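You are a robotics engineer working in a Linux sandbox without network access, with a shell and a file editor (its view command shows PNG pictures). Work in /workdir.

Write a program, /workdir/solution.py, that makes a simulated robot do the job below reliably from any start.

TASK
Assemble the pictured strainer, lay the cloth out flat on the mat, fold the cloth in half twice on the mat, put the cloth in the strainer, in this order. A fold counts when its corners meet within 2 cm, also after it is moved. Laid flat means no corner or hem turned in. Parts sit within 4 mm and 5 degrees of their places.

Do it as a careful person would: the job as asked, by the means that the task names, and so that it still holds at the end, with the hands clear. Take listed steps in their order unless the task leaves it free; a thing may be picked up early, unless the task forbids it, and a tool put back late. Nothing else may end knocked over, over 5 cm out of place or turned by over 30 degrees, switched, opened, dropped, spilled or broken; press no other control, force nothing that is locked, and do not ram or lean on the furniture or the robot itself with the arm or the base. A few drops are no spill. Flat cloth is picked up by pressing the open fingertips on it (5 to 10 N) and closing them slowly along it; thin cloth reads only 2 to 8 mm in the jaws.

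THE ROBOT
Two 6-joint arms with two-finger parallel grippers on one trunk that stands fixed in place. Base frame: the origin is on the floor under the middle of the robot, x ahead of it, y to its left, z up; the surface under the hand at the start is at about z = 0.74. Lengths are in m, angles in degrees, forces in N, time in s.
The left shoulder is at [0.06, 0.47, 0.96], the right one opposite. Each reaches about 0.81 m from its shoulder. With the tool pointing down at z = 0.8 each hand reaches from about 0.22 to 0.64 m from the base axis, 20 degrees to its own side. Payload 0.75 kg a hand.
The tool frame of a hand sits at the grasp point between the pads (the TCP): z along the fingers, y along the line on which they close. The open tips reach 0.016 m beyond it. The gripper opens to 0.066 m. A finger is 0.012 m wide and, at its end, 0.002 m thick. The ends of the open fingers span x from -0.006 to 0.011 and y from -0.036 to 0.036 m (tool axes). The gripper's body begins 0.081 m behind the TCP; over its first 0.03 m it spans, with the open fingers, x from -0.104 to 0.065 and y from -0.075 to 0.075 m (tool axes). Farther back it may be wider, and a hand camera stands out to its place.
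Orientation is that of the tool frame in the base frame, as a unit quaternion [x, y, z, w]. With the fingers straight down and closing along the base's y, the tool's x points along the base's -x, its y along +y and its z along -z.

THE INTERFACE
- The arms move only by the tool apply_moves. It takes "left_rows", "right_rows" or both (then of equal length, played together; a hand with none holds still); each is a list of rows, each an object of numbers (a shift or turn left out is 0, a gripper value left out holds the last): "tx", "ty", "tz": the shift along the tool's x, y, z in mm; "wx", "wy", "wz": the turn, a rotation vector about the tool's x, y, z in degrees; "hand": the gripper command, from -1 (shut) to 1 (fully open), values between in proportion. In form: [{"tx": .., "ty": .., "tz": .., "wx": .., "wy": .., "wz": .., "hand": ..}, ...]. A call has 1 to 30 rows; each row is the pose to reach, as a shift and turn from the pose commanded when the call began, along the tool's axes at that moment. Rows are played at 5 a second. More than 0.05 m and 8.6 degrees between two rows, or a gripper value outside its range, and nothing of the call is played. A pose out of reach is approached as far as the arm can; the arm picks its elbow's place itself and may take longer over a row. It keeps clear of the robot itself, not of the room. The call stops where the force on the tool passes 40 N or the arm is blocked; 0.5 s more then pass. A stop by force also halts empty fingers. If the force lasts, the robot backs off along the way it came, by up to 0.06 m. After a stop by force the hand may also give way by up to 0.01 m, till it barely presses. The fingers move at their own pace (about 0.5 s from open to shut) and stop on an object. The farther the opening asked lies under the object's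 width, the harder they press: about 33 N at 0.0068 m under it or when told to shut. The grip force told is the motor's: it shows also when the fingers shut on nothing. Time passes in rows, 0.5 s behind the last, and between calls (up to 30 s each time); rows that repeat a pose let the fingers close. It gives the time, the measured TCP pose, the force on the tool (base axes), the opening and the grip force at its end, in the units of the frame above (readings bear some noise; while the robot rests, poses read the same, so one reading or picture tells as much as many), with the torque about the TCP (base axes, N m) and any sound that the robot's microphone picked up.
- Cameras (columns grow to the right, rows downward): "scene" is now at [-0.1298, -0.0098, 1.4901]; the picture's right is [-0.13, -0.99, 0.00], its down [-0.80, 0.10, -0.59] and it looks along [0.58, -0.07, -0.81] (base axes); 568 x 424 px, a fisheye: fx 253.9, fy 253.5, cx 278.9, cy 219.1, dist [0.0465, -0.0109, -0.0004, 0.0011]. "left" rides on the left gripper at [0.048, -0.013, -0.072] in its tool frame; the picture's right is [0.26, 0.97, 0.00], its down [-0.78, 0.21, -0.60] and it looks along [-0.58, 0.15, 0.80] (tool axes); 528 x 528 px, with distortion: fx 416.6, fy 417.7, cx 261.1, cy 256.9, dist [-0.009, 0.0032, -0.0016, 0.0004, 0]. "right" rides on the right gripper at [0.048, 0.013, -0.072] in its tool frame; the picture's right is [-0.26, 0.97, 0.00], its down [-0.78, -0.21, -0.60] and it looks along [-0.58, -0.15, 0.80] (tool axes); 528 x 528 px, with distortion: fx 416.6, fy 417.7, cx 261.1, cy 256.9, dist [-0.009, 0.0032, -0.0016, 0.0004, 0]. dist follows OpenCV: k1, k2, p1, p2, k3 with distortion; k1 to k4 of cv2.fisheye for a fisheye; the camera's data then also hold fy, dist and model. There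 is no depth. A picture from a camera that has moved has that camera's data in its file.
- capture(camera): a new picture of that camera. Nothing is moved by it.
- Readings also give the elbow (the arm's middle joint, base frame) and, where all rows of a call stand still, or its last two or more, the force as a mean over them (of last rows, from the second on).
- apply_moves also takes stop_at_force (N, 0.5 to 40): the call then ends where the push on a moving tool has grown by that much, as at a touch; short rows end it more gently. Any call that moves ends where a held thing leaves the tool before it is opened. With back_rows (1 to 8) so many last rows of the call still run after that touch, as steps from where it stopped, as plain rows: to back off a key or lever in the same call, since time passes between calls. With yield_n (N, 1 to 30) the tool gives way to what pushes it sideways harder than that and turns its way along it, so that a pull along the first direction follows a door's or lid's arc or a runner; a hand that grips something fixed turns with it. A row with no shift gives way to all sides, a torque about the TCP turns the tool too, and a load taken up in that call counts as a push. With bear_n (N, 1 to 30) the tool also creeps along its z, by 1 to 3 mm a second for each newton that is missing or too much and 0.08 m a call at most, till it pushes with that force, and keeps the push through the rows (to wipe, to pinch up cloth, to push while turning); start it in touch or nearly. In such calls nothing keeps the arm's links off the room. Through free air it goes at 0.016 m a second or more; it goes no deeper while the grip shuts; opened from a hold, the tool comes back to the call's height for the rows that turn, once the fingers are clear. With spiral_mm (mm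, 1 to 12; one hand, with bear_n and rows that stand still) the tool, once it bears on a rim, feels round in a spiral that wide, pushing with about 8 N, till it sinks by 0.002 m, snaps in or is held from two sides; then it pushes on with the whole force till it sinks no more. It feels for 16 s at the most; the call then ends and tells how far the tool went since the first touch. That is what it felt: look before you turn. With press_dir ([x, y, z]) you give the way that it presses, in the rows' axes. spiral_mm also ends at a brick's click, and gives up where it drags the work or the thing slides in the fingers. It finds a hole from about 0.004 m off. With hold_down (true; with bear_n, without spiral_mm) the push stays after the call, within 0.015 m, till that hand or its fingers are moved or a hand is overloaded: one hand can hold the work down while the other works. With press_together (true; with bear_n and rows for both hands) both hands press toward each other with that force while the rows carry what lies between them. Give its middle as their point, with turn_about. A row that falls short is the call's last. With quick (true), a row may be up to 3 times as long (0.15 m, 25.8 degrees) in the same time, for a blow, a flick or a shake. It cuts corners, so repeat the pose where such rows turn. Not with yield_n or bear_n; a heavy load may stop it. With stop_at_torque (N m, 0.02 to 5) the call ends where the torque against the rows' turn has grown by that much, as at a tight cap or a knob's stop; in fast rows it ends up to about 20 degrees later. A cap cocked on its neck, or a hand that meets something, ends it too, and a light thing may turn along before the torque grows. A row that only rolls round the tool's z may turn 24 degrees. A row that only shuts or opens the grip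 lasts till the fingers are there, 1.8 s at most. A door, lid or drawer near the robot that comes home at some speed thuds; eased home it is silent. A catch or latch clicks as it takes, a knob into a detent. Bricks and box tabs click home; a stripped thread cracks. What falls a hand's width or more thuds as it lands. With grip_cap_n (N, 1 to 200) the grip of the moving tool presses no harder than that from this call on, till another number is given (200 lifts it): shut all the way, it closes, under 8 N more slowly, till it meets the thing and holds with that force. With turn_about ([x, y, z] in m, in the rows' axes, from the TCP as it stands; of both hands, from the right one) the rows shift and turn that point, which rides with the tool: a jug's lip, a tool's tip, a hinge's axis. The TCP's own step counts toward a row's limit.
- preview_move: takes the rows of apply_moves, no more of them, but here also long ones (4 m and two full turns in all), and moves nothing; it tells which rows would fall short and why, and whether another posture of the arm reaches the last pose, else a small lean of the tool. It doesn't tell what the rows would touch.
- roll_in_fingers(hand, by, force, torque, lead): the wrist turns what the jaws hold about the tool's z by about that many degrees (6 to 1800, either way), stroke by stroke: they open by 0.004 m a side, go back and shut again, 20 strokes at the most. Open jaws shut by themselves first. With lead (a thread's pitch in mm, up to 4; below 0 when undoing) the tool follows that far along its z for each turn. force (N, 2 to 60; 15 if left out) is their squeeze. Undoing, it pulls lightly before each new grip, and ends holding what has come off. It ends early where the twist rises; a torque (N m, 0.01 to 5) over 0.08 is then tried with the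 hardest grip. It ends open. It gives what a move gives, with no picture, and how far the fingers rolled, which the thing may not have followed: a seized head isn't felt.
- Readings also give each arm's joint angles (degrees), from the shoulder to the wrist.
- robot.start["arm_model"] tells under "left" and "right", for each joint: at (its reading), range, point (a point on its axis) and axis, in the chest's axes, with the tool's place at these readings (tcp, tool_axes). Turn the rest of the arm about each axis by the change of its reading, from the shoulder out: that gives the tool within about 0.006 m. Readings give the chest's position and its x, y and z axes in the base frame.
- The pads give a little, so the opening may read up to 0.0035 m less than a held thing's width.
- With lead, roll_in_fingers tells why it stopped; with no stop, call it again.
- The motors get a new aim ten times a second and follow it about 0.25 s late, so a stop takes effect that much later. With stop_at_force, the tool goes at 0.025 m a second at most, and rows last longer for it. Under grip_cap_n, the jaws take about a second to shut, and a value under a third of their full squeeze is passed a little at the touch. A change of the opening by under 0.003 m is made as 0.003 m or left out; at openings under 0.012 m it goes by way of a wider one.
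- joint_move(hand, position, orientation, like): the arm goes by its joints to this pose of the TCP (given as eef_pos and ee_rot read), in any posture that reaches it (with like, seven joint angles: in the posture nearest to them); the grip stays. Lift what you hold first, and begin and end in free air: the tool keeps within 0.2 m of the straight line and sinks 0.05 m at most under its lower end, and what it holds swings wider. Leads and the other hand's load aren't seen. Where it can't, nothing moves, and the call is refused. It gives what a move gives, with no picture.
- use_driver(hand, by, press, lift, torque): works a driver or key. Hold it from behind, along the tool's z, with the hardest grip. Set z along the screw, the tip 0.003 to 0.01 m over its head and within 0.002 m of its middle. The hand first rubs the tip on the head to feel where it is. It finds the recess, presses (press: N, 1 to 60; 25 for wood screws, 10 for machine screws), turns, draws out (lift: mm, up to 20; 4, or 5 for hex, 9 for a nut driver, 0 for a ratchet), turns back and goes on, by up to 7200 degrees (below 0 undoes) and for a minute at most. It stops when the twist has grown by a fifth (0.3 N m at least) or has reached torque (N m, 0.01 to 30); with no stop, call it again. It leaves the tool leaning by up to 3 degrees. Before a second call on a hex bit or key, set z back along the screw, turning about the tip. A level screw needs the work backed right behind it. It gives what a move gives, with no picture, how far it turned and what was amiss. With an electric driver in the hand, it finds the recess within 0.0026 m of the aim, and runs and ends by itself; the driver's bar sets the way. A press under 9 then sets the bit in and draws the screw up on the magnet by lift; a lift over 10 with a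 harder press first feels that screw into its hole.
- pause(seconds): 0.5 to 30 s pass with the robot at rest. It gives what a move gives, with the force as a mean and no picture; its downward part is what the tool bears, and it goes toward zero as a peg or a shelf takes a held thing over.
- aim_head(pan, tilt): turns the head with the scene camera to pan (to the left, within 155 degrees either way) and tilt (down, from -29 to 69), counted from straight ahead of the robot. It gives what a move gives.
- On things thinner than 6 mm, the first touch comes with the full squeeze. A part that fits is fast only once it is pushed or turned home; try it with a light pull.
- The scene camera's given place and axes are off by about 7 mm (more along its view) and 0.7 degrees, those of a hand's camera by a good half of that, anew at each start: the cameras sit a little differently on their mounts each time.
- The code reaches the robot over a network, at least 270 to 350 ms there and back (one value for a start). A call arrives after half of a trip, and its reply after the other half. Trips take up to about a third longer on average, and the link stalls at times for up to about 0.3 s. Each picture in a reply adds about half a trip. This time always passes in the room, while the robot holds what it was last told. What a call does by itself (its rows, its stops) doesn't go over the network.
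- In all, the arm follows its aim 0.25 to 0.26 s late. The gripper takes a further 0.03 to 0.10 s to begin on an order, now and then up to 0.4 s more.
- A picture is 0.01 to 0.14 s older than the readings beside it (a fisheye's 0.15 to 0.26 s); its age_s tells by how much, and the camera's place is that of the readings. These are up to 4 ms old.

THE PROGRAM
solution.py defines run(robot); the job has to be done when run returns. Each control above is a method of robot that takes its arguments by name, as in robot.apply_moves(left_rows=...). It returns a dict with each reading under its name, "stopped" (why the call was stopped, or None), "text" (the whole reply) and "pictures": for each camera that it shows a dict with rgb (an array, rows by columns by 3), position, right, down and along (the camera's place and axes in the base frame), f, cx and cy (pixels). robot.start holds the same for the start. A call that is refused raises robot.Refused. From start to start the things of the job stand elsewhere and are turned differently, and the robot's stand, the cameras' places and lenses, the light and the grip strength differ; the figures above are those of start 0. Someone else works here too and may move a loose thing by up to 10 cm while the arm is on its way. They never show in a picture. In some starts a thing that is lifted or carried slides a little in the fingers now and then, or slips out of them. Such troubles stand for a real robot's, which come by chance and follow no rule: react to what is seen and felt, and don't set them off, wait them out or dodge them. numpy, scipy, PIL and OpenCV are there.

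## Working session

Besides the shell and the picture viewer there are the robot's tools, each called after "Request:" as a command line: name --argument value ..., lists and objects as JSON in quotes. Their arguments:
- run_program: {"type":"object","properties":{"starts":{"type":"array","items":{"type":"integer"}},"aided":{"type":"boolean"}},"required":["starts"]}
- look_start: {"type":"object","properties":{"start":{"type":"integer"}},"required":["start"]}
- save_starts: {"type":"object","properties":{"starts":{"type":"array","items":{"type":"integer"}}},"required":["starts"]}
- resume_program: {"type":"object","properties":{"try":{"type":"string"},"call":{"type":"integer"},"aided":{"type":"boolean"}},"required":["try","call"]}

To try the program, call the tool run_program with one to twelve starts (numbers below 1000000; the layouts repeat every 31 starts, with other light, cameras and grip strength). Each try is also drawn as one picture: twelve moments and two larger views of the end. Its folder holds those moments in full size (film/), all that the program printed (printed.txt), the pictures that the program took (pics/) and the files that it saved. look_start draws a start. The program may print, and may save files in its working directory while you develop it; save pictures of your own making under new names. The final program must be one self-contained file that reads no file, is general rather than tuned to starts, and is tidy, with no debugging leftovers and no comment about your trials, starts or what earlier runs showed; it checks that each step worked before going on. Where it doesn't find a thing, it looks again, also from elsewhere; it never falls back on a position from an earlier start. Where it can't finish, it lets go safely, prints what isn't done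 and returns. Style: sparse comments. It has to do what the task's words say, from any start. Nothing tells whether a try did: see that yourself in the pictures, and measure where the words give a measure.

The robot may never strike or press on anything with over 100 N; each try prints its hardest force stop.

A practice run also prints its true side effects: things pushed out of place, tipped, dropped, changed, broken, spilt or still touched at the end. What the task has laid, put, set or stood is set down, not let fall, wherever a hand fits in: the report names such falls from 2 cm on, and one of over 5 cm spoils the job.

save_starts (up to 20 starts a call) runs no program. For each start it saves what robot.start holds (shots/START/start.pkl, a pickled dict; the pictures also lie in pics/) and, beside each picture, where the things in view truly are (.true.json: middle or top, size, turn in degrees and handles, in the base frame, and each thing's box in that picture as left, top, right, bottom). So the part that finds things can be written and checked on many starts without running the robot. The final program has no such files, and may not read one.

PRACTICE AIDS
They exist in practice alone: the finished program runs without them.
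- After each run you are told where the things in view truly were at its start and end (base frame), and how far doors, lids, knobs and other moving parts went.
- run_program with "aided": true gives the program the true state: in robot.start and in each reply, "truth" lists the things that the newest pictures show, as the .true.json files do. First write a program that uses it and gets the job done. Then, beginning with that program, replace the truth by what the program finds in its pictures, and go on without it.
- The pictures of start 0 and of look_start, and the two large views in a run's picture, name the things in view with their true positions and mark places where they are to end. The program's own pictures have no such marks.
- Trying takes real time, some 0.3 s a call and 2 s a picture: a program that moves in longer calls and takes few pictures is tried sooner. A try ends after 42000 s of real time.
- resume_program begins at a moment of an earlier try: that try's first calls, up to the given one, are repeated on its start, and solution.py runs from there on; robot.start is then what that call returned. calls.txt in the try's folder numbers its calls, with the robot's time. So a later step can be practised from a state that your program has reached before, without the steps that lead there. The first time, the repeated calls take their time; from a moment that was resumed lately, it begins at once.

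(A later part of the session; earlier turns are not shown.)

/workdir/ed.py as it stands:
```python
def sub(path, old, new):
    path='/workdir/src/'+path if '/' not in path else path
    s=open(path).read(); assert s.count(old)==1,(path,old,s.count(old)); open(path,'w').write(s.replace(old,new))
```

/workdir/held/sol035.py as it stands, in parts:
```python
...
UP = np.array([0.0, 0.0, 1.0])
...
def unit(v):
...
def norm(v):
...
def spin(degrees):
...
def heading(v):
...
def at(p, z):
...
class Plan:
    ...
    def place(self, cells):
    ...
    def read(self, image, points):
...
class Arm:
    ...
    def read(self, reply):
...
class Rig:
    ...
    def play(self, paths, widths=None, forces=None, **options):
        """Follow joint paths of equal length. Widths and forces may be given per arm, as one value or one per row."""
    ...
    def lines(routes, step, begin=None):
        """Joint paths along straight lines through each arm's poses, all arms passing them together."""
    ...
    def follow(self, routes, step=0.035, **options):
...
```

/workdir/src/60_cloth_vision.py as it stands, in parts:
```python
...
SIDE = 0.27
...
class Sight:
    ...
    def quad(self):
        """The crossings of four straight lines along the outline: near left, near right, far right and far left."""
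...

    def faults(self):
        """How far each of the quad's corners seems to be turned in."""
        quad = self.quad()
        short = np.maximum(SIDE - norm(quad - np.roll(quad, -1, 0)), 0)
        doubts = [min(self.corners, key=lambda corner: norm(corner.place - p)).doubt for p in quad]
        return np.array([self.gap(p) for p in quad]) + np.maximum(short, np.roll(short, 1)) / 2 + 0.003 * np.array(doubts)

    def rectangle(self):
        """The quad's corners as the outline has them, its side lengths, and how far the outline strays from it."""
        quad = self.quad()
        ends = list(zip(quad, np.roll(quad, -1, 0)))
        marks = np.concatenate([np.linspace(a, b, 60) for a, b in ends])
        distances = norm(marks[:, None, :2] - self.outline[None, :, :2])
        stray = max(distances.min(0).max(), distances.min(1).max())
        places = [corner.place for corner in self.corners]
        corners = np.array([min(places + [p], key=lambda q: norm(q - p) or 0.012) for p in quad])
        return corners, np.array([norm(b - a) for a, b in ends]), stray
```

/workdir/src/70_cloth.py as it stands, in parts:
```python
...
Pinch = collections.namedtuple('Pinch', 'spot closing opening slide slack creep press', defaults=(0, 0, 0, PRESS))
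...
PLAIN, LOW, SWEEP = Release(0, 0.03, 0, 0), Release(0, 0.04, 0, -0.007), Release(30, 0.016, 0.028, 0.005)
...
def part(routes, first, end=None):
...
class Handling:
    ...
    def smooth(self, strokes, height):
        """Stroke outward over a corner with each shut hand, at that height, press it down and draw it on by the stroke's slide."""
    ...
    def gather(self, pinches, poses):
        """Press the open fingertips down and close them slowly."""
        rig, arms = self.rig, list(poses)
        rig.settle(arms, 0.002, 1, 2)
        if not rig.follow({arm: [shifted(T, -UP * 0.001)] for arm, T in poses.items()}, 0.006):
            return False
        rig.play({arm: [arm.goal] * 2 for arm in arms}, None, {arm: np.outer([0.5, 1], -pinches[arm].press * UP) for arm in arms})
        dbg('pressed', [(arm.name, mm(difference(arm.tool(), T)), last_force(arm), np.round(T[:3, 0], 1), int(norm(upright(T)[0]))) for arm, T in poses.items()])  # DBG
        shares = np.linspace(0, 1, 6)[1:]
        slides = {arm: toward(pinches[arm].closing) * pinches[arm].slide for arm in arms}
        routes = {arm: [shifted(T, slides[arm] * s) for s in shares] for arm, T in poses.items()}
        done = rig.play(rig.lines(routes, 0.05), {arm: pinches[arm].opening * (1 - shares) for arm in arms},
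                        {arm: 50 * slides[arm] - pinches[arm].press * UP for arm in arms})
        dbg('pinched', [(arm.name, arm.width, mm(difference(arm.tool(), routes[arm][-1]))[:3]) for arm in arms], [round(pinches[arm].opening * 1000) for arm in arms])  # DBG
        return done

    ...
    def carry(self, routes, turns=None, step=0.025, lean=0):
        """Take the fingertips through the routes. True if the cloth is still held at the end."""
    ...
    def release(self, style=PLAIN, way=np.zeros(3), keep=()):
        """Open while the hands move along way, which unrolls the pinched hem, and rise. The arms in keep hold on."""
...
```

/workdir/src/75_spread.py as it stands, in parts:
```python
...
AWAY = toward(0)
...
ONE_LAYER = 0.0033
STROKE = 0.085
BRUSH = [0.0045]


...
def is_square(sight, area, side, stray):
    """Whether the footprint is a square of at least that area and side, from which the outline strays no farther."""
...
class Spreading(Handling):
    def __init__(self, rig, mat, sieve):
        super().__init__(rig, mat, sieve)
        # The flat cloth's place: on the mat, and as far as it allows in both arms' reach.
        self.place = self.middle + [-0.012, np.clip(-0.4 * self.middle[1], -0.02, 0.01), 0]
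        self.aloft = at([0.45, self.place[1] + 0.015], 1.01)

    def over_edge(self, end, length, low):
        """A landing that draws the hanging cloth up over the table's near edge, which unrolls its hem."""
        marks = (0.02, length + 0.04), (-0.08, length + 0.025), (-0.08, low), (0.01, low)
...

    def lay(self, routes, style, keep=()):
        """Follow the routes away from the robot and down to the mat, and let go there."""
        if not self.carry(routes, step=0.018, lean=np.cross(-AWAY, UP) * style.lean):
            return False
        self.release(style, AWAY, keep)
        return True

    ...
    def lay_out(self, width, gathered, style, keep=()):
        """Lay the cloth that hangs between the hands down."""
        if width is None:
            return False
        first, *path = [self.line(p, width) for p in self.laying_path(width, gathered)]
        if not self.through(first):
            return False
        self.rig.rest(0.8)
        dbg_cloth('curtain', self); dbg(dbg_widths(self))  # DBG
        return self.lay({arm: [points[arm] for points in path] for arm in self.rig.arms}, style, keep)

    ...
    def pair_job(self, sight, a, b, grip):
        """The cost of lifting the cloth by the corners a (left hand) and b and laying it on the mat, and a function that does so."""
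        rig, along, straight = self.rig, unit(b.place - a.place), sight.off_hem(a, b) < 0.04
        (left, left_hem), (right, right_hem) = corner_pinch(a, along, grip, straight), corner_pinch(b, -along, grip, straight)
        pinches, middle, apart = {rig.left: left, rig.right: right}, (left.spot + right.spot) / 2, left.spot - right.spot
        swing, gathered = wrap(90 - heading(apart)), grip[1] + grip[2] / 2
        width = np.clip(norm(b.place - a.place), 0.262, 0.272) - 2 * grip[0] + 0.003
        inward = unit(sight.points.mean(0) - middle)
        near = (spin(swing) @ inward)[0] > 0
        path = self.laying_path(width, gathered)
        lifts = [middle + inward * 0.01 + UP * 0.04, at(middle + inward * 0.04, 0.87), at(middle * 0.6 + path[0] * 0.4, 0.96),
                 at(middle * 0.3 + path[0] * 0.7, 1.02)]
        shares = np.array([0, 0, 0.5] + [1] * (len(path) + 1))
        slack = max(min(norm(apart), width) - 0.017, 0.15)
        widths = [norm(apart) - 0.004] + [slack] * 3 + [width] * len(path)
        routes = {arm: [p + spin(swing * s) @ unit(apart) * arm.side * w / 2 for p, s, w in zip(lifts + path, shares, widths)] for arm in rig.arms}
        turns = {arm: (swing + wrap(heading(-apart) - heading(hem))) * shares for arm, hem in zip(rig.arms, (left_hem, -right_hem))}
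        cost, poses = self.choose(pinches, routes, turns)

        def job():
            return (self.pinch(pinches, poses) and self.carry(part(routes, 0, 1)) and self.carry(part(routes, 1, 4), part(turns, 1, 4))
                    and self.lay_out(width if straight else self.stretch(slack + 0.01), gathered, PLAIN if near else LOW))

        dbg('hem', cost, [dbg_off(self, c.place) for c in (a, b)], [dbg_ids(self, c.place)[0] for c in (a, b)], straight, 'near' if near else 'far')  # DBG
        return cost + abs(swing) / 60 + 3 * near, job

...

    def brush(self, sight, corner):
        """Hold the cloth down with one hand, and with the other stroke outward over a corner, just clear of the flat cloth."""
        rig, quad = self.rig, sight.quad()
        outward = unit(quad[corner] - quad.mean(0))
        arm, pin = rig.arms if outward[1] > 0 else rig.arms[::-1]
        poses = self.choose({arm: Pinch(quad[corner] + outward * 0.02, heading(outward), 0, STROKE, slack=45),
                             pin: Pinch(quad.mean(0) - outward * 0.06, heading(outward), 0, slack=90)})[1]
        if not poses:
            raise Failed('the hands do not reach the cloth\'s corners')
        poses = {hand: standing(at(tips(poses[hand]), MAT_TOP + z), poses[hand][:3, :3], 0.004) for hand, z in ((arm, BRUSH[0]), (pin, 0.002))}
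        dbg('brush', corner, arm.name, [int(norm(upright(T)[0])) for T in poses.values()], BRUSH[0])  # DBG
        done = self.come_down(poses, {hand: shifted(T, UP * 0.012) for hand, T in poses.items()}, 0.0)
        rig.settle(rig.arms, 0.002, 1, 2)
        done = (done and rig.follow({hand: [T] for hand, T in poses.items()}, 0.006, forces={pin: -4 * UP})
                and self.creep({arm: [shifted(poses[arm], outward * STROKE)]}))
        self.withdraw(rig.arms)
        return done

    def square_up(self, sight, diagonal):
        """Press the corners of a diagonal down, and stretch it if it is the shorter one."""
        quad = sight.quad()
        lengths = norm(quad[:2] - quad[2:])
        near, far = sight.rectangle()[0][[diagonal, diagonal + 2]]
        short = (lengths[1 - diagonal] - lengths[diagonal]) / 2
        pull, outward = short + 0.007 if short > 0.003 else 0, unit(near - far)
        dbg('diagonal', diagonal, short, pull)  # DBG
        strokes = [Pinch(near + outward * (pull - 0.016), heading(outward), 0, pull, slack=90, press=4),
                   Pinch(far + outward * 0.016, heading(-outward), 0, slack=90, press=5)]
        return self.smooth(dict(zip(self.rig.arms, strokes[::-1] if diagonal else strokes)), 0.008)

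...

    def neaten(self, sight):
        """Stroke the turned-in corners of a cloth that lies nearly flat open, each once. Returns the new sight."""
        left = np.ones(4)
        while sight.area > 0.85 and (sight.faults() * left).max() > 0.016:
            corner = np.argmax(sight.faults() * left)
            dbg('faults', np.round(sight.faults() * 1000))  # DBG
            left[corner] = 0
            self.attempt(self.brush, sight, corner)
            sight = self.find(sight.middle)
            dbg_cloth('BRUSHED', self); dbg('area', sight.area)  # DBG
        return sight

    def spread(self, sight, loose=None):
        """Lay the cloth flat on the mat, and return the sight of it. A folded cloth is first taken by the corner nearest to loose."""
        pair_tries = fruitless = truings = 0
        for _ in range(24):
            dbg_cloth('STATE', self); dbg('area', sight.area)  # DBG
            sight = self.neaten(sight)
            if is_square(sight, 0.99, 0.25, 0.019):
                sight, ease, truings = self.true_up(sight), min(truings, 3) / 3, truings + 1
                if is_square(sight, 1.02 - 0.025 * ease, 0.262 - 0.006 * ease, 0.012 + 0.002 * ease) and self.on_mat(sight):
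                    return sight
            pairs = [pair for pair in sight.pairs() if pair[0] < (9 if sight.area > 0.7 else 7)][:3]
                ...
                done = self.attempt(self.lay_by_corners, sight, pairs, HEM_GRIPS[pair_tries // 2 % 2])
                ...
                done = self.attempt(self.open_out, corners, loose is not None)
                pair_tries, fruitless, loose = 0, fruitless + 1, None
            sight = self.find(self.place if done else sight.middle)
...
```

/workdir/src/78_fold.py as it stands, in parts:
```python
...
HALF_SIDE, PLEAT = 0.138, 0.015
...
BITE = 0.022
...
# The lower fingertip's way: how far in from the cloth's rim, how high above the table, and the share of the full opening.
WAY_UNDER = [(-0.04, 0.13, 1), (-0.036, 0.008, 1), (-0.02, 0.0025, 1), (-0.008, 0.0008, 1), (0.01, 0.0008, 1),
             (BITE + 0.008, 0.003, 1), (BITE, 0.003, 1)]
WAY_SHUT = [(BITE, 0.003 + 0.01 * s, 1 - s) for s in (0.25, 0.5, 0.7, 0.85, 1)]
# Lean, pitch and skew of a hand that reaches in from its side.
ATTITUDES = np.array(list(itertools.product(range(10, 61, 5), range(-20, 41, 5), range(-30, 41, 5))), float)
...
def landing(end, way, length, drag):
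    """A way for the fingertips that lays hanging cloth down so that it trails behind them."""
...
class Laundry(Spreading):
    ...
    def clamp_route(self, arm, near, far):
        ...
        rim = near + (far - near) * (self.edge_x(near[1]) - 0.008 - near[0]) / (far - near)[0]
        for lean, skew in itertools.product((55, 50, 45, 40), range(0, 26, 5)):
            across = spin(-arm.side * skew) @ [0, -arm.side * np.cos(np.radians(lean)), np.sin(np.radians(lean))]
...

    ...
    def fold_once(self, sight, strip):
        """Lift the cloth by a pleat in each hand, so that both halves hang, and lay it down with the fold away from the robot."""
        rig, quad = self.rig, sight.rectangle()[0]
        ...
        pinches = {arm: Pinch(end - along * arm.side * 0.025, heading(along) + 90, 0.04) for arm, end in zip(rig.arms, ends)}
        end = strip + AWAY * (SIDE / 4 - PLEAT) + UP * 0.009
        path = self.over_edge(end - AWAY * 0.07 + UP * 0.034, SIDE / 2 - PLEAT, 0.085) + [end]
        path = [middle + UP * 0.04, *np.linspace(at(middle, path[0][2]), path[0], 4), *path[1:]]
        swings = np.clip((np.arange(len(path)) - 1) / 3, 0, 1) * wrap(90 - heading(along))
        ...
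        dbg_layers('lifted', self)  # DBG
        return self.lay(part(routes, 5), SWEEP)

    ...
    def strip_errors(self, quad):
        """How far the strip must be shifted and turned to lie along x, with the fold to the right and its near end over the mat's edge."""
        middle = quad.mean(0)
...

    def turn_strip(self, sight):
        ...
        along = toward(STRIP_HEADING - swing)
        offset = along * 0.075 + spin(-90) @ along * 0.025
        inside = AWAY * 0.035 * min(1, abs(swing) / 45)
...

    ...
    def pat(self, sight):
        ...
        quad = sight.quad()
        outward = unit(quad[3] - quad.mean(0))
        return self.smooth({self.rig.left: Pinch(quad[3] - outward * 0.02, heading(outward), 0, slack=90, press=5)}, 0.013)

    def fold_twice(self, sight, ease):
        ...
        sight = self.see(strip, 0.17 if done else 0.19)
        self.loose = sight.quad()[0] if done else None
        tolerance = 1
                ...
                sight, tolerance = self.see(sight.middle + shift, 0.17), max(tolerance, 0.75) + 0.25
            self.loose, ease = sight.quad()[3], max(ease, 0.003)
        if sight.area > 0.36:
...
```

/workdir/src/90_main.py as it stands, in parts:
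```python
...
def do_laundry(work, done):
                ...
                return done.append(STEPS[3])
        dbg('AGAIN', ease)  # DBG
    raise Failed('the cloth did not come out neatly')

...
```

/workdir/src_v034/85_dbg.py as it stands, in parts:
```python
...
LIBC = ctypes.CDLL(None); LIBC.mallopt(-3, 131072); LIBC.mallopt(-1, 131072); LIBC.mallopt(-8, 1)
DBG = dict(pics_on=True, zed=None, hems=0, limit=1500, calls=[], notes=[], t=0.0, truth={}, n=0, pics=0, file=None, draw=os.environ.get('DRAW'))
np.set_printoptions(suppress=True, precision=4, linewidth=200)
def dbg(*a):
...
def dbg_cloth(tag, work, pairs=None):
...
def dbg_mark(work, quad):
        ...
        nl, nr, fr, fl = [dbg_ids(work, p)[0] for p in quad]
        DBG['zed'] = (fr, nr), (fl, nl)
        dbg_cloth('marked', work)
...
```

```bash
cd /workdir && grep -h "left the tool" runs/036*/dbg.txt | head -3 | cut -c1-300; cp -r src src_v036; python3 - <<'E'
from ed import sub
import re
# gather goes on after a false slip
sub('70_cloth.py',"""        done = rig.play(rig.lines(routes, 0.05), {arm: pinches[arm].opening * (1 - shares) for arm in arms},
                        {arm: 50 * slides[arm] - pinches[arm].press * UP for arm in arms})
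""","""        forces = {arm: 50 * slides[arm] - pinches[arm].press * UP for arm in arms}
        done = rig.play(rig.lines(routes, 0.05), {arm: pinches[arm].opening * (1 - shares) for arm in arms}, forces)
        if not done and 'left the tool' in rig.stopped:
            # A first wrinkle that slips from between the fingers ends the call early.
            done = rig.follow(part(routes, -1), widths=dict.fromkeys(arms, 0), forces=forces)
""")
s=open('src/75_spread.py').read()
a,b=s.index("    def brush("),s.index("    def square_up(")
s=s[:a]+s[b:]
a,b=s.index("    def neaten("),s.index("    def spread(")
s=s[:a]+s[b:]
open('src/75_spread.py','w').write(s)
sub('75_spread.py',"STROKE = 0.085\nBRUSH = [0.0045]\n","")
sub('75_spread.py',"""        self.aloft = at([0.45, self.place[1] + 0.015], 1.01)
""","""        self.aloft = at([0.45, self.place[1] + 0.015], 1.01)
        # Pinched corners stay curled up. Once the cloth has been turned over, the near ones curl down, as the folds need them.
        self.turned_over = False
""")
sub('75_spread.py','''    def lay(self, routes, style, keep=()):
        """Follow the routes away from the robot and down to the mat, and let go there."""
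        if not self.carry(routes, step=0.018, lean=np.cross(-AWAY, UP) * style.lean):
            return False
        self.release(style, AWAY, keep)
''','''    def lay(self, routes, way, style, keep=()):
        """Follow the routes, which go that way and down to the mat, and let go there."""
        if not self.carry(routes, step=0.018, lean=np.cross(-way, UP) * style.lean):
            return False
        self.release(style, way, keep)
''')
sub('75_spread.py',"for arm in self.rig.arms}, style, keep)","for arm in self.rig.arms}, AWAY, style, keep)")
sub('75_spread.py',"""        def job():
            return (""","""        def job():
            self.turned_over = near and sight.area > 0.6
            return (""")
sub('75_spread.py',"return cost + abs(swing) / 60 + 3 * near, job","return cost + abs(swing) / 60 + 3 * (not near), job")
sub('75_spread.py',"""            sight = self.neaten(sight)
            if is_square(sight, 0.99, 0.25, 0.019):
""","""            if (self.turned_over or rounds > 15) and is_square(sight, 0.99, 0.25, 0.019):
""")
sub('75_spread.py',"        for _ in range(24):\n            dbg_cloth('STATE'","        self.turned_over = False\n        for rounds in range(24):\n            dbg_cloth('STATE'")
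sub('75_spread.py',"pair_tries, fruitless, loose = 0, fruitless + 1, None","pair_tries, fruitless, loose, self.turned_over = 0, fruitless + 1, None, False")
s=open('src/60_cloth_vision.py').read()
a,b=s.index("    def faults("),s.index("    def rectangle(")
open('src/60_cloth_vision.py','w').write(s[:a]+s[b:])
# first fold toward the robot
sub('78_fold.py',"lay it down with the fold away from the robot.","lay it down with the fold toward the robot.")
sub('78_fold.py',"""        end = strip + AWAY * (SIDE / 4 - PLEAT) + UP * 0.009
        path = self.over_edge(end - AWAY * 0.07 + UP * 0.034, SIDE / 2 - PLEAT, 0.085) + [end]
""","""        path = landing(strip - AWAY * (SIDE / 4 - PLEAT) + UP * 0.009, -AWAY, HALF_SIDE - PLEAT, 0.025)
""")
sub('78_fold.py',"self.lay(part(routes, 5), SWEEP)","self.lay(part(routes, 5), -AWAY, SWEEP)")
sub('78_fold.py',"with the fold to the right and","with the fold to the left and")
sub('78_fold.py',"offset = along * 0.075 + spin(-90) @ along * 0.025","offset = along * 0.075 + spin(90) @ along * 0.025")
sub('78_fold.py',"""        outward = unit(quad[3] - quad.mean(0))
        return self.smooth({self.rig.left: Pinch(quad[3] - outward * 0.02, heading(outward), 0, slack=90, press=5)}, 0.013)
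""","""        outward = unit(quad[2] - quad.mean(0))
        stroke = Pinch(quad[2] - outward * 0.02, heading(outward), 0, slack=90, press=5)
        return self.smooth({min(self.rig.arms, key=lambda arm: norm(arm.shoulder - quad[2])): stroke}, 0.013)
""")
sub('78_fold.py',"self.loose = sight.quad()[0] if done else None","self.loose = sight.quad()[3] if done else None")
sub('78_fold.py',"self.loose, ease = sight.quad()[3], max(ease, 0.003)","self.loose, ease = sight.quad()[2], max(ease, 0.003)")
sub('78_fold.py',"""WAY_UNDER = [(-0.04, 0.13, 1), (-0.036, 0.008, 1), (-0.02, 0.0025, 1), (-0.008, 0.0008, 1), (0.01, 0.0008, 1),
             (BITE + 0.008, 0.003, 1), (BITE, 0.003, 1)]
WAY_SHUT = [(BITE, 0.003 + 0.01 * s, 1 - s) for s in (0.25, 0.5, 0.7, 0.85, 1)]
""","""WAY_UNDER = [(-0.04, 0.13, 1), (-0.036, 0.008, 1), (-0.02, 0.003, 1), (-0.008, 0.0016, 1), (0.007, 0.0016, 1), (0.012, 0.006, 1),
             (0.018, 0.011, 1), (BITE + 0.006, 0.01, 1), (BITE, 0.01, 1)]
WAY_SHUT = [(BITE, 0.01 + 0.003 * s, 1 - s) for s in (0.25, 0.5, 0.7, 0.85, 1)]
""")
sub('78_fold.py',"itertools.product((55, 50, 45, 40), range(0, 26, 5))","itertools.product((55, 50, 45, 40), range(0, 26, 5))")
sub('85_dbg.py',"DBG['zed'] = (fr, nr), (fl, nl)","DBG['zed'] = (nr, fr), (nl, fl)")
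d=open('dry8.py').read()
d=re.sub(r"        \*\*\{f'brush_.*\n","",d).replace("c3,162)","c3,-108)")
open('dry8.py','w').write(d)
E
python3 build.py src/90_main.py && time python3 dry8.py one turn two pat slide stow 2>&1 | cut -c1-110 | awk '{printf "%s | ", $0; if (NR%2==0) print ""}'
```

```text
[438 887s p76] STOPPED stopped in row 2 (left hand): the held thing left the tool; the commanded pose is now the measured one
[157 257s p40] STOPPED stopped in row 6 (left hand): the held thing left the tool; the commanded pose is now the measured one
[289 560s p58] STOPPED stopped in row 4 (right hand): the held thing left the tool; the commanded pose is now the measured one
-0.05 one True rows 95 cpu 2.2 {'jump': 0.166, 'gap': 0.015} | -0.05 turn True rows 75 cpu 8.8 {'jump': 0.202, 'gap': 0.011} | 
-0.05 turn_2 True rows 70 cpu 9.6 {'jump': 0.255, 'gap': 0.011} | -0.05 turn_3 True rows 77 cpu 9.1 {'jump': 0.202, 'gap': 0.011} | 
-0.05 turn_b True rows 53 cpu 5.2 {'jump': 0.171, 'gap': 0.01} | -0.05 two True rows 96 cpu 0.6 {'jump': 0.163, 'gap': 0.01} | 
-0.05 two_l True rows 110 cpu 0.6 {'jump': 0.169, 'gap': 0.011} | -0.05 two_r True rows 112 cpu 0.6 {'jump': 0.169, 'gap': 0.012} | 
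-0.05 two_r2 True rows 112 cpu 0.6 {'jump': 0.168, 'gap': 0.012} | -0.05 two_back False rows 85 cpu 0.5 {'jump': 0.129, 'gap': 0.012} | 
-0.05 pat True rows 58 cpu 1.0 {'jump': 0.187, 'gap': 0.016} | -0.05 slide True rows 86 cpu 0.9 {'jump': 0.17, 'gap': 0.016} | 
-0.05 slide_b True rows 89 cpu 0.6 {'jump': 0.088, 'gap': 0.37} | -0.05 stow True rows 147 cpu 0.7 {'jump': 0.197, 'gap': 0.37} | 
-0.05 stow_l True rows 127 cpu 0.6 {'jump': 0.202, 'gap': 0.37} | -0.05 stow_r True rows 126 cpu 0.6 {'jump': 0.195, 'gap': 0.37} | 
0 one True rows 97 cpu 1.2 {'jump': 0.244, 'gap': 0.03} | 0 turn True rows 77 cpu 9.3 {'jump': 0.23, 'gap': 0.011} | 
0 turn_2 True rows 71 cpu 7.9 {'jump': 0.291, 'gap': 0.011} | 0 turn_3 True rows 77 cpu 7.8 {'jump': 0.233, 'gap': 0.011} | 
0 turn_b True rows 53 cpu 5.4 {'jump': 0.17, 'gap': 0.011} | 0 two True rows 98 cpu 0.6 {'jump': 0.173, 'gap': 0.014} | 
0 two_l True rows 112 cpu 0.6 {'jump': 0.177, 'gap': 0.014} | 0 two_r True rows 115 cpu 0.6 {'jump': 0.16, 'gap': 0.014} | 
0 two_r2 True rows 112 cpu 0.6 {'jump': 0.179, 'gap': 0.014} | 0 two_back False rows 87 cpu 0.5 {'jump': 0.121, 'gap': 0.014} | 
0 pat True rows 67 cpu 0.7 {'jump': 0.146, 'gap': 0.089} | 0 slide True rows 83 cpu 0.7 {'jump': 0.191, 'gap': 0.026} | 
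0 slide_b True rows 36 cpu 0.5 {'jump': 0.132, 'gap': 0.383} | 0 stow True rows 136 cpu 0.6 {'jump': 0.227, 'gap': 0.389} | 
0 stow_l True rows 137 cpu 0.6 {'jump': 0.241, 'gap': 0.304} | 0 stow_r True rows 136 cpu 0.6 {'jump': 0.214, 'gap': 0.304} | 
0.05 one True rows 95 cpu 2.3 {'jump': 0.204, 'gap': 0.018} | 0.05 turn True rows 77 cpu 8.2 {'jump': 0.257, 'gap': 0.011} | 
0.05 turn_2 True rows 74 cpu 8.1 {'jump': 0.248, 'gap': 0.011} | 0.05 turn_3 True rows 78 cpu 8.6 {'jump': 0.266, 'gap': 0.011} | 
0.05 turn_b True rows 54 cpu 5.4 {'jump': 0.162, 'gap': 0.008} | 0.05 two True rows 97 cpu 0.6 {'jump': 0.185, 'gap': 0.011} | 
0.05 two_l True rows 115 cpu 0.7 {'jump': 0.162, 'gap': 0.009} | 0.05 two_r True rows 112 cpu 0.5 {'jump': 0.21, 'gap': 0.012} | 
0.05 two_r2 True rows 114 cpu 0.6 {'jump': 0.212, 'gap': 0.015} | 0.05 two_back False rows 87 cpu 0.5 {'jump': 0.121, 'gap': 0.012} | 
0.05 pat True rows 63 cpu 1.1 {'jump': 0.152, 'gap': 0.014} | 0.05 slide True rows 80 cpu 0.6 {'jump': 0.118, 'gap': 0.014} | 
0.05 slide_b True rows 37 cpu 0.6 {'jump': 0.123, 'gap': 0.433} | 0.05 stow True rows 136 cpu 0.6 {'jump': 0.282, 'gap': 0.385} | 
0.05 stow_l True rows 135 cpu 0.6 {'jump': 0.303, 'gap': 0.305} | 0.05 stow_r True rows 133 cpu 0.6 {'jump': 0.263, 'gap': 0.305} | 
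0.1 one True rows 95 cpu 2.3 {'jump': 0.228, 'gap': 0.019} | 0.1 turn True rows 72 cpu 5.6 {'jump': 0.239, 'gap': 0.012} | 
0.1 turn_2 True rows 73 cpu 6.1 {'jump': 0.213, 'gap': 0.01} | 0.1 turn_3 True rows 75 cpu 6.6 {'jump': 0.207, 'gap': 0.01} | 
0.1 turn_b True rows 50 cpu 4.5 {'jump': 0.16, 'gap': 0.01} | 0.1 two True rows 101 cpu 0.7 {'jump': 0.241, 'gap': 0.017} | 
0.1 two_l FAILED the hands do not reach across the cloth rows 25 cpu 1.8 {'jump': 0.1, 'gap': 0.027} | 0.1 two_r True rows 90 cpu 0.7 {'jump': 0.264, 'gap': 0.034} | 
0.1 two_r2 True rows 112 cpu 0.7 {'jump': 0.249, 'gap': 0.025} | 0.1 two_back False rows 87 cpu 0.6 {'jump': 0.111, 'gap': 0.024} | 
0.1 pat True rows 67 cpu 1.4 {'jump': 0.136, 'gap': 0.089} | 0.1 slide True rows 61 cpu 0.5 {'jump': 0.134, 'gap': 0.467} | 
0.1 slide_b True rows 37 cpu 0.5 {'jump': 0.131, 'gap': 0.482} | 0.1 stow True rows 133 cpu 0.5 {'jump': 0.352, 'gap': 0.335} | 
0.1 stow_l True rows 131 cpu 0.5 {'jump': 0.371, 'gap': 0.305} | 0.1 stow_r True rows 129 cpu 0.5 {'jump': 0.331, 'gap': 0.305} | 
real	2m34.500s
user	2m32.011s
sys	0m2.203s
```

```bash
cd /workdir && python3 - <<'E'
from ed import sub
sub('90_main.py',"        dbg('AGAIN', ease)  # DBG\n","        dbg('AGAIN', ease); DBG.update(limit=DBG['again'])  # DBG\n")
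sub('85_dbg.py',"limit=1500,","limit=1300, again=0,")
E
python3 build.py src/90_main.py
```

```text
(no output)
```

Request:
run_program --starts '[0,4,7,8,10,12,13,15]' --aided true

```text
start 0: the program ran to its end; ended at 902 s after 466 calls; force stops 0; side effects: none; picture: runs/037_start0/film.png
truly, at the start (base frame, m): bearer rail middle [0.568, -0.399, 0.757], turned -91.0 degrees; bearer rail middle [0.756, -0.447, 0.757], turned -93.0 degrees; bearer rail middle [0.659, -0.173, 0.757], turned -86.0 degrees; strainer middle [0.387, 0.274, 0.758], turned -86.0 degrees; cloth middle [0.605, 0.208, 0.757], its own corners [[0.647, 0.301, 0.741], [0.632, 0.202, 0.741], [0.604, 0.084, 0.748], [0.618, 0.283, 0.747]], 27% lying open; mat top [0.453, -0.05, 0.744], turned 90.0 degrees; strain sieve top [0.387, 0.274, 0.751], turned -86.0 degrees; stoneware dish middle [0.398, -0.375, 0.765], turned -90.0 degrees
truly, at the end (base frame, m): bearer rail middle [0.324, -0.374, 0.791], turned -90.0 degrees; bearer rail middle [0.473, -0.376, 0.791], turned -90.0 degrees; bearer rail middle [0.398, -0.376, 0.791], turned -90.0 degrees; strainer middle [0.398, -0.376, 0.809], turned -90.0 degrees; cloth middle [0.463, 0.02, 0.749], its own corners [[0.526, -0.047, 0.749], [0.529, -0.039, 0.75], [0.53, -0.038, 0.746], [0.522, -0.029, 0.77]], 27% lying open; mat top [0.453, -0.05, 0.744], turned 90.0 degrees; strain sieve top [0.398, -0.376, 0.802], turned -90.0 degrees; stoneware dish middle [0.398, -0.375, 0.765], turned -90.0 degrees

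start 4: the program ran to its end; ended at 906 s after 491 calls; force stops 0; side effects: none; picture: runs/037_start4/film.png
truly, at the start (base frame, m): bearer rail middle [0.549, -0.298, 0.757], turned -89.0 degrees; bearer rail middle [0.6, -0.284, 0.757], turned -87.0 degrees; bearer rail middle [0.706, -0.346, 0.757], turned -76.0 degrees; strainer middle [0.381, 0.453, 0.758], turned 7.0 degrees; cloth middle [0.604, 0.359, 0.758], its own corners [[0.682, 0.435, 0.741], [0.678, 0.334, 0.741], [0.567, 0.3, 0.741], [0.618, 0.408, 0.765]], 28% lying open; mat top [0.453, 0.05, 0.744], turned 90.0 degrees; strain sieve top [0.381, 0.453, 0.751], turned 7.0 degrees; stoneware dish middle [0.398, -0.275, 0.765], turned -90.0 degrees; leaflet middle [0.728, 0.028, 0.873], turned -90.0 degrees
truly, at the end (base frame, m): bearer rail middle [0.323, -0.276, 0.791], turned -90.0 degrees; bearer rail middle [0.398, -0.274, 0.791], turned -90.0 degrees; bearer rail middle [0.473, -0.275, 0.791], turned -90.0 degrees; strainer middle [0.397, -0.274, 0.809], turned -90.0 degrees; cloth middle [0.394, -0.278, 0.811], its own corners [[0.323, -0.325, 0.803], [0.32, -0.323, 0.806], [0.324, -0.325, 0.809], [0.325, -0.319, 0.81]], 23% lying open; mat top [0.453, 0.05, 0.744], turned 90.0 degrees; strain sieve top [0.397, -0.274, 0.802], turned -90.0 degrees; stoneware dish middle [0.398, -0.275, 0.765], turned -90.0 degrees

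start 7: the program ran to its end; ended at 1077 s after 609 calls; force stops 0; side effects: none; picture: runs/037_start7/film.png
truly, at the start (base frame, m): bearer rail middle [0.557, -0.435, 0.757], turned -92.0 degrees; bearer rail middle [0.603, -0.37, 0.757], turned -90.0 degrees; bearer rail middle [0.653, -0.29, 0.757], turned -98.0 degrees; strainer middle [0.385, 0.282, 0.758], turned -84.0 degrees; cloth middle [0.596, 0.262, 0.756], its own corners [[0.646, 0.353, 0.741], [0.627, 0.245, 0.741], [0.562, 0.154, 0.741], [0.618, 0.323, 0.742]], 25% lying open; mat top [0.453, -0.05, 0.744], turned 90.0 degrees; strain sieve top [0.385, 0.282, 0.751], turned -84.0 degrees; stoneware dish middle [0.398, -0.375, 0.765], turned -90.0 degrees
truly, at the end (base frame, m): bearer rail middle [0.323, -0.374, 0.791], turned -90.0 degrees; bearer rail middle [0.398, -0.374, 0.791], turned -90.0 degrees; bearer rail middle [0.473, -0.376, 0.791], turned -90.0 degrees; strainer middle [0.397, -0.374, 0.809], turned -90.0 degrees; cloth middle [0.395, -0.377, 0.813], its own corners [[0.318, -0.404, 0.807], [0.321, -0.411, 0.81], [0.339, -0.431, 0.803], [0.32, -0.402, 0.814]], 22% lying open; mat top [0.453, -0.05, 0.744], turned 90.0 degrees; strain sieve top [0.397, -0.374, 0.802], turned -90.0 degrees; stoneware dish middle [0.398, -0.375, 0.765], turned -90.0 degrees

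start 8: the program ran to its end; ended at 466 s after 235 calls; force stops 0; side effects: none; picture: runs/037_start8/film.png
truly, at the start (base frame, m): bearer rail middle [0.551, -0.399, 0.757], turned -88.0 degrees; bearer rail middle [0.601, -0.373, 0.757], turned -92.0 degrees; bearer rail middle [0.677, -0.373, 0.757], turned -80.0 degrees; strainer middle [0.381, 0.253, 0.758], turned -94.0 degrees; cloth middle [0.566, 0.271, 0.756], its own corners [[0.646, 0.341, 0.741], [0.645, 0.252, 0.747], [0.518, 0.185, 0.741], [0.494, 0.319, 0.783]], 31% lying open; mat top [0.453, -0.05, 0.744], turned 90.0 degrees; strain sieve top [0.381, 0.253, 0.751], turned -94.0 degrees; stoneware dish middle [0.398, -0.375, 0.765], turned -90.0 degrees
truly, at the end (base frame, m): bearer rail middle [0.323, -0.374, 0.791], turned -90.0 degrees; bearer rail middle [0.399, -0.375, 0.791], turned -90.0 degrees; bearer rail middle [0.712, -0.368, 0.748], turned -83.0 degrees; strainer middle [0.381, 0.253, 0.758], turned -94.0 degrees; cloth middle [0.566, 0.271, 0.756], its own corners [[0.646, 0.341, 0.741], [0.645, 0.252, 0.747], [0.518, 0.185, 0.741], [0.494, 0.319, 0.783]], 31% lying open; mat top [0.453, -0.05, 0.744], turned 90.0 degrees; strain sieve top [0.381, 0.253, 0.751], turned -94.0 degrees; stoneware dish middle [0.398, -0.375, 0.765], turned -90.0 degrees
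Stopped because a rail could not be set into its notches. Not done: assemble the strainer, lay the cloth flat, fold the cloth twice, put the cloth in the strainer.

start 10: the program ran to its end; ended at 374 s after 163 calls; force stops 0; side effects: none; picture: runs/037_start10/film.png
truly, at the start (base frame, m): bearer rail middle [0.553, -0.378, 0.757], turned -89.0 degrees; bearer rail middle [0.626, -0.403, 0.757], turned -81.0 degrees; bearer rail middle [0.718, -0.412, 0.757], turned 87.0 degrees; strainer middle [0.389, 0.314, 0.758], turned 0.0 degrees; cloth middle [0.626, 0.264, 0.758], its own corners [[0.682, 0.347, 0.741], [0.649, 0.247, 0.741], [0.588, 0.17, 0.761], [0.64, 0.342, 0.743]], 25% lying open; mat top [0.453, -0.05, 0.744], turned 90.0 degrees; strain sieve top [0.389, 0.314, 0.751], turned 0.0 degrees
truly, at the end (base frame, m): bearer rail middle [0.533, -0.38, 0.759], turned -90.0 degrees; bearer rail middle [0.626, -0.403, 0.757], turned -81.0 degrees; bearer rail middle [0.718, -0.412, 0.757], turned 87.0 degrees; strainer middle [0.389, 0.314, 0.758], turned 0.0 degrees; cloth middle [0.626, 0.264, 0.758], its own corners [[0.682, 0.347, 0.741], [0.649, 0.247, 0.741], [0.588, 0.17, 0.761], [0.64, 0.342, 0.743]], 25% lying open; mat top [0.453, -0.05, 0.744], turned 90.0 degrees; strain sieve top [0.389, 0.314, 0.751], turned 0.0 degrees; stoneware dish middle [0.398, -0.375, 0.765], turned -90.0 degrees
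Stopped because a rail could not be set into its notches. Not done: assemble the strainer, lay the cloth flat, fold the cloth twice, put the cloth in the strainer.

start 12: the program ran to its end; ended at 773 s after 411 calls; force stops 0; side effects: none; picture: runs/037_start12/film.png
truly, at the start (base frame, m): bearer rail middle [0.56, -0.265, 0.757], turned -93.0 degrees; bearer rail middle [0.609, -0.264, 0.757], turned -89.0 degrees; bearer rail middle [0.651, -0.279, 0.757], turned -91.0 degrees; strainer middle [0.383, 0.339, 0.758], turned -87.0 degrees; cloth middle [0.575, 0.386, 0.759], its own corners [[0.629, 0.476, 0.741], [0.616, 0.379, 0.741], [0.563, 0.301, 0.741], [0.611, 0.422, 0.762]], 26% lying open; mat top [0.453, 0.05, 0.744], turned 90.0 degrees; strain sieve top [0.383, 0.339, 0.751], turned -87.0 degrees; stoneware dish middle [0.398, -0.275, 0.765], turned -90.0 degrees
truly, at the end (base frame, m): bearer rail middle [0.323, -0.274, 0.791], turned -90.0 degrees; bearer rail middle [0.397, -0.274, 0.791], turned -90.0 degrees; bearer rail middle [0.473, -0.274, 0.791], turned -90.0 degrees; strainer middle [0.398, -0.275, 0.809], turned -90.0 degrees; cloth middle [0.414, 0.035, 0.747], its own corners [[0.478, -0.105, 0.745], [0.479, -0.098, 0.758], [0.474, 0.175, 0.754], [0.477, 0.169, 0.753]], 49% lying open; mat top [0.453, 0.05, 0.744], turned 90.0 degrees; strain sieve top [0.398, -0.275, 0.802], turned -90.0 degrees; stoneware dish middle [0.398, -0.275, 0.765], turned -90.0 degrees

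start 13: the program ran to its end; ended at 1161 s after 636 calls; force stops 0; side effects: none; picture: runs/037_start13/film.png
truly, at the start (base frame, m): bearer rail middle [0.658, -0.268, 0.757], turned -90.0 degrees; bearer rail middle [0.562, -0.332, 0.757], turned -94.0 degrees; bearer rail middle [0.731, -0.298, 0.757], turned -85.0 degrees; strainer middle [0.388, 0.343, 0.758], turned -87.0 degrees; cloth middle [0.601, 0.319, 0.76], its own corners [[0.666, 0.402, 0.741], [0.634, 0.314, 0.741], [0.578, 0.258, 0.741], [0.609, 0.376, 0.766]], 25% lying open; mat top [0.453, 0.05, 0.744], turned 90.0 degrees; strain sieve top [0.388, 0.343, 0.751], turned -87.0 degrees
truly, at the end (base frame, m): bearer rail middle [0.397, -0.274, 0.791], turned -90.0 degrees; bearer rail middle [0.322, -0.274, 0.791], turned -90.0 degrees; bearer rail middle [0.472, -0.274, 0.791], turned -90.0 degrees; strainer middle [0.396, -0.275, 0.809], turned -90.0 degrees; cloth middle [0.389, -0.285, 0.814], its own corners [[0.321, -0.333, 0.804], [0.319, -0.323, 0.806], [0.32, -0.32, 0.812], [0.321, -0.326, 0.803]], 21% lying open; mat top [0.453, 0.05, 0.744], turned 90.0 degrees; strain sieve top [0.396, -0.275, 0.802], turned -90.0 degrees; stoneware dish middle [0.398, -0.275, 0.765], turned -90.0 degrees

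start 15: the program ran to its end; ended at 1030 s after 556 calls; force stops 0; side effects: none; picture: runs/037_start15/film.png
truly, at the start (base frame, m): bearer rail middle [0.557, -0.347, 0.757], turned -93.0 degrees; bearer rail middle [0.614, -0.312, 0.757], turned -91.0 degrees; bearer rail middle [0.648, -0.32, 0.757], turned -90.0 degrees; strainer middle [0.375, 0.356, 0.758], turned -86.0 degrees; cloth middle [0.566, 0.329, 0.757], its own corners [[0.644, 0.415, 0.741], [0.633, 0.318, 0.746], [0.521, 0.264, 0.741], [0.547, 0.348, 0.784]], 30% lying open; mat top [0.453, 0.0, 0.744], turned 90.0 degrees; strain sieve top [0.375, 0.356, 0.751], turned -86.0 degrees; stoneware dish middle [0.398, -0.325, 0.765], turned -90.0 degrees
truly, at the end (base frame, m): bearer rail middle [0.322, -0.325, 0.791], turned -90.0 degrees; bearer rail middle [0.398, -0.324, 0.791], turned -90.0 degrees; bearer rail middle [0.473, -0.324, 0.791], turned -90.0 degrees; strainer middle [0.398, -0.324, 0.809], turned -90.0 degrees; cloth middle [0.405, -0.334, 0.81], its own corners [[0.318, -0.392, 0.803], [0.318, -0.386, 0.817], [0.439, -0.328, 0.818], [0.338, -0.358, 0.82]], 28% lying open; mat top [0.453, 0.0, 0.744], turned 90.0 degrees; strain sieve top [0.398, -0.324, 0.802], turned -90.0 degrees; stoneware dish middle [0.398, -0.325, 0.765], turned -90.0 degrees
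```

```bash
cd /workdir; python3 sumr.py 037
```

```text
== runs/037_start0
 => p53 0.27 a0.28
209/362s/p53 open_out Cl off5 P1.8 kite0.41 a0.38 21@0.31 P1.8 str0.356 kite0.53 a0.54 21@0.20 P0.0 P1.6 str0.225 kite0.62 a0.60 83@0.25 P0.0 P2.1 str0.289 => p59 0.51 a0.55
301/544s/p59 lay_by_corners (3.46 near T 0, 11) P2.1/2.1 => p61 0.81 [z 1 1 8 8 s 272 176 272 231] a0.88
321/592s/p61 lay_by_corners (1.42 near T 1, 0) P2.1/5.7 => p63 0.95 [z 1 5 1 15 s 274 271 272 254] a0.98
340/642s/p63 lay_by_corners (1.62 near T 2, 1) P2.3/2.3 => p67 0.98 [z 1 4 13 16 s 275 267 274 259] a1.05
361/692s/p67 square_up D0 -5>0 P0.0/0.0
370/713s/p67 square_up D1 5>12 P0.0/0.0 => p71 1.0 [z 1 1 10 16 s 276 272 276 264] FLAT
389/746s/p72 fold_once P2.1/2.1 => p74 held[-2,-2,11] free[-11,-3,11] z[9,20,12,1] most 278 F1[274 139 282 142]8
404/786s/p74 turn_strip => p76 held[-3,2,14] free[-5,10,11] z[9,20,11,-3] most 278 F1[136 279 135 281]5
423/826s/p76 fold_again clamp[2.1,3.4] => p81 held[7,-25,-18] free[-2,-1,7] z[3,10,8,26] most 31 F1[137 134 145 142]10
453/876s/p81 pat P0.0 => p83 held[4,-18,-21] free[-1,-1,4] z[2,6,5,26] most 27 F2[136 134 146 141]14 AGAIN => p83 0.27 a0.26 OVERTIME
== runs/037_start4
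 => p51 0.28 a0.28
206/336s/p51 open_out Cl off4 P2.2 kite0.42 a0.42 33@0.27 P7.8 str0.300 kite0.47 a0.48 10@0.21 P0.0 P2.0 str0.217 kite0.39 a0.37 28@0.19 P2.9 str0.195 => p57 0.82 [z 1 5 4 1 s 276 230 230 252] a0.87
288/514s/p57 lay_by_corners (1.65 near T 0, 1) STOP:slip P2.2/1.5 => p59 0.98 [z 1 1 4 15 s 277 267 273 256] a1.05
310/563s/p59 square_up D0 -2>0 P0.0/0.0
319/584s/p59 square_up D1 2>0 P0.0/0.0 => p61 0.99 [z 1 1 3 15 s 275 272 273 263]
332/608s/p61 square_up D1 3>10 P0.0/0.0 => p63 1.0 [z 1 1 3 13 s 276 273 274 270] FLAT
348/640s/p64 fold_once P2.0/2.1 => p66 held[2,0,3] free[-4,-2,8] z[8,16,12,9] most 276 F1[274 136 284 141]11
364/681s/p66 turn_strip => p68 held[0,-1,2] free[-3,3,8] z[8,16,9,7] most 276 F1[138 279 136 277]8
384/723s/p68 fold_again clamp[2.2,2.7] => p75 held[-3,-5,-6] free[-2,0,7] z[5,12,17,23] most 20 F1[139 144 135 138]4
420/785s/p75 pat P0.0 => p77 held[1,-2,-2] free[-2,-1,5] z[4,9,8,10] most 9 F2[141 142 141 138]3 F2[141 142 141 138]3
436/814s/p78 slide => p82 held[-1,-2,-2] free[-1,2,4] z[-2,2,2,4] most 8 F2[138 141 138 143]5
457/847s/p82 lift_into_sieve clamp[65.7,3.6] => p88 held[-1,-6,-1] free[-3,2,3] z[59,62,65,66] most 9 F2[132 112 134 143]10 in sieve 0.0898 0.2362 False
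== runs/037_start7
 => p57 0.25 a0.26
242/381s/p57 open_out Cl off4 P2.5 kite0.43 a0.45 24@0.24 P8.3 str0.275 kite0.55 a0.53 16@0.19 P0.0 P0.0 P2.5 str0.200 => p62 0.83 [z 1 1 29 10 s 272 234 208 270] a0.88
312/535s/p62 lay_by_corners (1.49 near T 1, 1) P2.3/2.2 => p66 0.98 [z 3 3 1 20 s 276 275 263 257] a1.04
334/592s/p66 square_up D0 -3>0 P0.0/0.0
344/615s/p66 square_up D1 3>10 P0.0/0.0 => p68 1.0 [z 2 4 1 19 s 277 275 269 261] FLAT
357/640s/p69 fold_once P2.1/2.1 => p71 held[2,2,1] free[-18,-9,20] z[1,21,2,1] most 275 F1[278 140 277 142]6
372/676s/p71 turn_strip => p73 held[1,0,2] free[-11,16,20] z[1,21,-1,-3] most 274 F1[136 276 138 280]3
393/718s/p73 fold_again clamp[2.2,1.7] FALSE => p77 held[2,0,4] free[-13,15,20] z[1,21,1,-3] most 276 F1[135 279 137 280]3
418/757s/p77 turn_strip => p79 held[2,0,4] free[-11,16,20] z[1,21,1,-3] most 274 F1[136 277 139 279]3
434/786s/p79 fold_again clamp[0.0,2.6] FALSE => p83 held[0,0,6] free[-11,16,20] z[1,21,3,-3] most 272 F1[133 277 140 277]6
459/824s/p83 fold_again clamp[0.0,2.8] FALSE => p87 held[0,0,6] free[-12,16,20] z[1,21,3,-3] most 273 F1[136 279 139 280]4
484/864s/p87 fold_again clamp[2.1,2.7] => p92 held[1,-9,-2] free[-8,8,15] z[1,16,22,24] most 28 F1[137 136 141 145]5
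516/916s/p92 pat P0.0 => p94 held[3,-7,-5] free[-5,3,10] z[1,11,14,19] most 21 F2[137 134 143 145]4 F2[137 134 143 145]4
531/945s/p95 slide => p97 held[-6,-3,-7] free[3,5,10] z[-3,7,8,15] most 22 F2[142 143 140 139]7
551/982s/p97 lift_into_sieve clamp[65.9,1.8] FALSE => p101 held[-5,-4,-6] free[3,4,11] z[-3,8,10,16] most 24 F2[141 143 141 139]8
576/1020s/p101 lift_into_sieve clamp[65.9,3.2] => p107 held[-2,-2,-7] free[-18,20,7] z[59,66,63,70] most 36 F2[134 103 147 139]14 in sieve 0.0929 0.2294 False
== runs/037_start8

== runs/037_start10

== runs/037_start12
 => p48 0.26 a0.26
193/302s/p48 open_out Cl off4 P2.2 kite0.31 a0.31 17@0.17 22@0.22 P2.7 str0.267 kite0.27 a0.23 19@0.19 P0.0 P0.0 P2.4 STOP:slip FALSE => p55 0.3 a0.31
261/449s/p55 open_out Cl off63 P2.2 kite0.26 a0.30 35@0.21 19@0.22 P1.9 str0.253 => p59 0.75 [z 2 1 6 3 s 155 275 233 105] a0.82
301/532s/p59 lay_by_corners (4.41 near T 1, 13) P1.9/1.6 => p61 0.96 [z 1 1 5 13 s 273 260 270 266] a1.03
321/577s/p61 square_up D1 -1>0 P0.0/0.0
329/597s/p61 square_up D0 1>0 P0.0/0.0 => p63 0.98 [z 1 1 1 10 s 276 263 272 270]
341/620s/p63 square_up D0 3>10 P0.0/0.0 => p65 0.96 [z 1 1 1 10 s 275 264 273 272]
353/643s/p65 lay_by_corners (1.52 near T 0, 1) P1.9/2.2 => p67 0.97 [z 1 6 18 9 s 276 257 271 261] a1.07
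372/688s/p67 square_up D1 -3>0 P0.0/0.0
381/710s/p67 square_up D0 3>10 P0.0/0.0 => p69 0.99 [z 1 4 12 6 s 277 269 274 271] FLAT
396/737s/p70 fold_once P1.9/2.4 => p72 held[1,7,13] free[-3,6,1] z[9,10,14,1] most 280 F1[273 140 290 141]6 AGAIN => p72 0.49 a0.54 OVERTIME
== runs/037_start13
 => p77 0.25 a0.26
368/603s/p77 open_out Cl off4 P2.5 kite0.4 a0.40 20@0.28 P8.7 str0.310 kite0.5 a0.48 18@0.20 P0.0 P1.7 STOP:slip FALSE => p83 0.56 a0.59
426/728s/p83 lay_by_corners (1.19 near T 9, 1) P2.0/2.0 => p87 0.97 [z 11 9 9 1 s 268 268 269 272] a1.04
450/782s/p87 lay_by_corners (1.60 near T 1, 1) P2.5/8.1 => p89 0.98 [z 8 2 1 15 s 272 276 270 265] a1.05
469/838s/p89 square_up D1 -6>0 P0.0/0.0
476/858s/p89 square_up D0 6>13 P0.0/0.0 => p93 1.0 [z 8 2 1 10 s 275 276 276 273] FLAT
493/888s/p94 fold_once P2.0/7.0 => p96 held[5,4,1] free[1,2,14] z[1,15,3,2] most 278 F1[278 136 284 143]9
509/930s/p96 turn_strip => p98 held[3,-4,3] free[2,-1,14] z[1,15,0,-3] most 278 F1[140 281 137 279]11
530/974s/p98 fold_again clamp[2.5,2.8] => p103 held[2,-16,-8] free[3,-3,6] z[1,7,13,21] most 24 F1[140 139 143 139]4
562/1028s/p103 pat P0.0 => p105 held[1,-10,-7] free[3,-3,5] z[1,6,11,18] most 18 F2[140 139 143 139]4 F2[140 139 143 139]4
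577/1057s/p106 slide => p110 held[-8,2,-8] free[-5,-1,4] z[-3,1,4,12] most 16 F2[140 140 138 142]4
597/1092s/p110 lift_into_sieve clamp[66.1,3.9] => p118 held[-1,-3,-6] free[0,-7,1] z[59,60,62,68] most 15 F2[119 108 141 136]14 in sieve 0.0915 0.2124 False
== runs/037_start15
 => p50 0.32 a0.34
194/336s/p50 open_out Cl off4 P2.7 kite0.29 a0.31 42@0.22 P2.3 str0.282 kite0.55 a0.51 18@0.19 P1.5 str0.222 => p55 0.8 [z 3 1 20 1 s 273 253 246 191] a0.85
257/474s/p55 lay_by_corners (1.30 near T 2, 1) P2.3/2.3 => p57 0.97 [z 3 11 15 14 s 274 260 270 261] a1.04
276/520s/p57 square_up D0 -1>0 P0.0/0.0
285/541s/p57 square_up D1 1>0 P0.0/0.0 => p61 0.97 [z 3 12 14 13 s 274 264 272 270] FLAT
304/576s/p62 fold_once P2.7/2.3 => p64 held[-9,-3,21] free[-1,-7,13] z[1,14,22,1] most 279 F1[274 137 284 137]8
321/614s/p64 turn_strip => p66 held[-6,8,22] free[-7,0,14] z[1,15,19,-3] most 280 F1[130 281 133 282]14
341/657s/p66 fold_again clamp[2.3,0.0] FALSE => p70 held[-1,14,25] free[-7,1,14] z[1,15,22,-3] most 275 F1[134 281 135 276]5
366/698s/p70 turn_strip => p72 held[0,13,24] free[-7,1,13] z[2,15,21,-3] most 274 F1[132 279 134 278]10
381/726s/p72 fold_again clamp[2.3,0.0] FALSE => p76 held[-1,12,23] free[-7,1,13] z[2,15,20,-3] most 275 F1[136 280 135 280]6
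406/766s/p76 fold_again clamp[2.7,0.0] FALSE => p80 held[0,13,23] free[-7,1,13] z[2,15,20,-3] most 275 F1[136 280 134 281]6
431/807s/p80 fold_again clamp[2.7,0.0] FALSE => p84 held[-2,12,23] free[-7,1,13] z[2,15,20,-3] most 276 F1[132 281 133 278]10
456/848s/p84 fold_again clamp[2.3,2.3] => p89 held[-75,69,-14] free[-6,0,14] z[1,15,5,19] most 124
487/901s/p89 pat P0.0 => p91 held[-79,69,-14] free[-6,1,14] z[1,15,5,19] most 124 F2[139 137 131 142]5 F2[139 137 131 142]5
500/930s/p92 slide => p94 held[98,43,-8] free[1,6,13] z[-3,10,6,14] most 124 F2[142 136 141 143]6
518/961s/p94 lift_into_sieve clamp[65.7,3.4] => p102 held[101,30,-2] free[0,6,14] z[59,73,74,76] most 137 F2[155 133 137 147]8 in sieve 0.0996 0.2809 False
```

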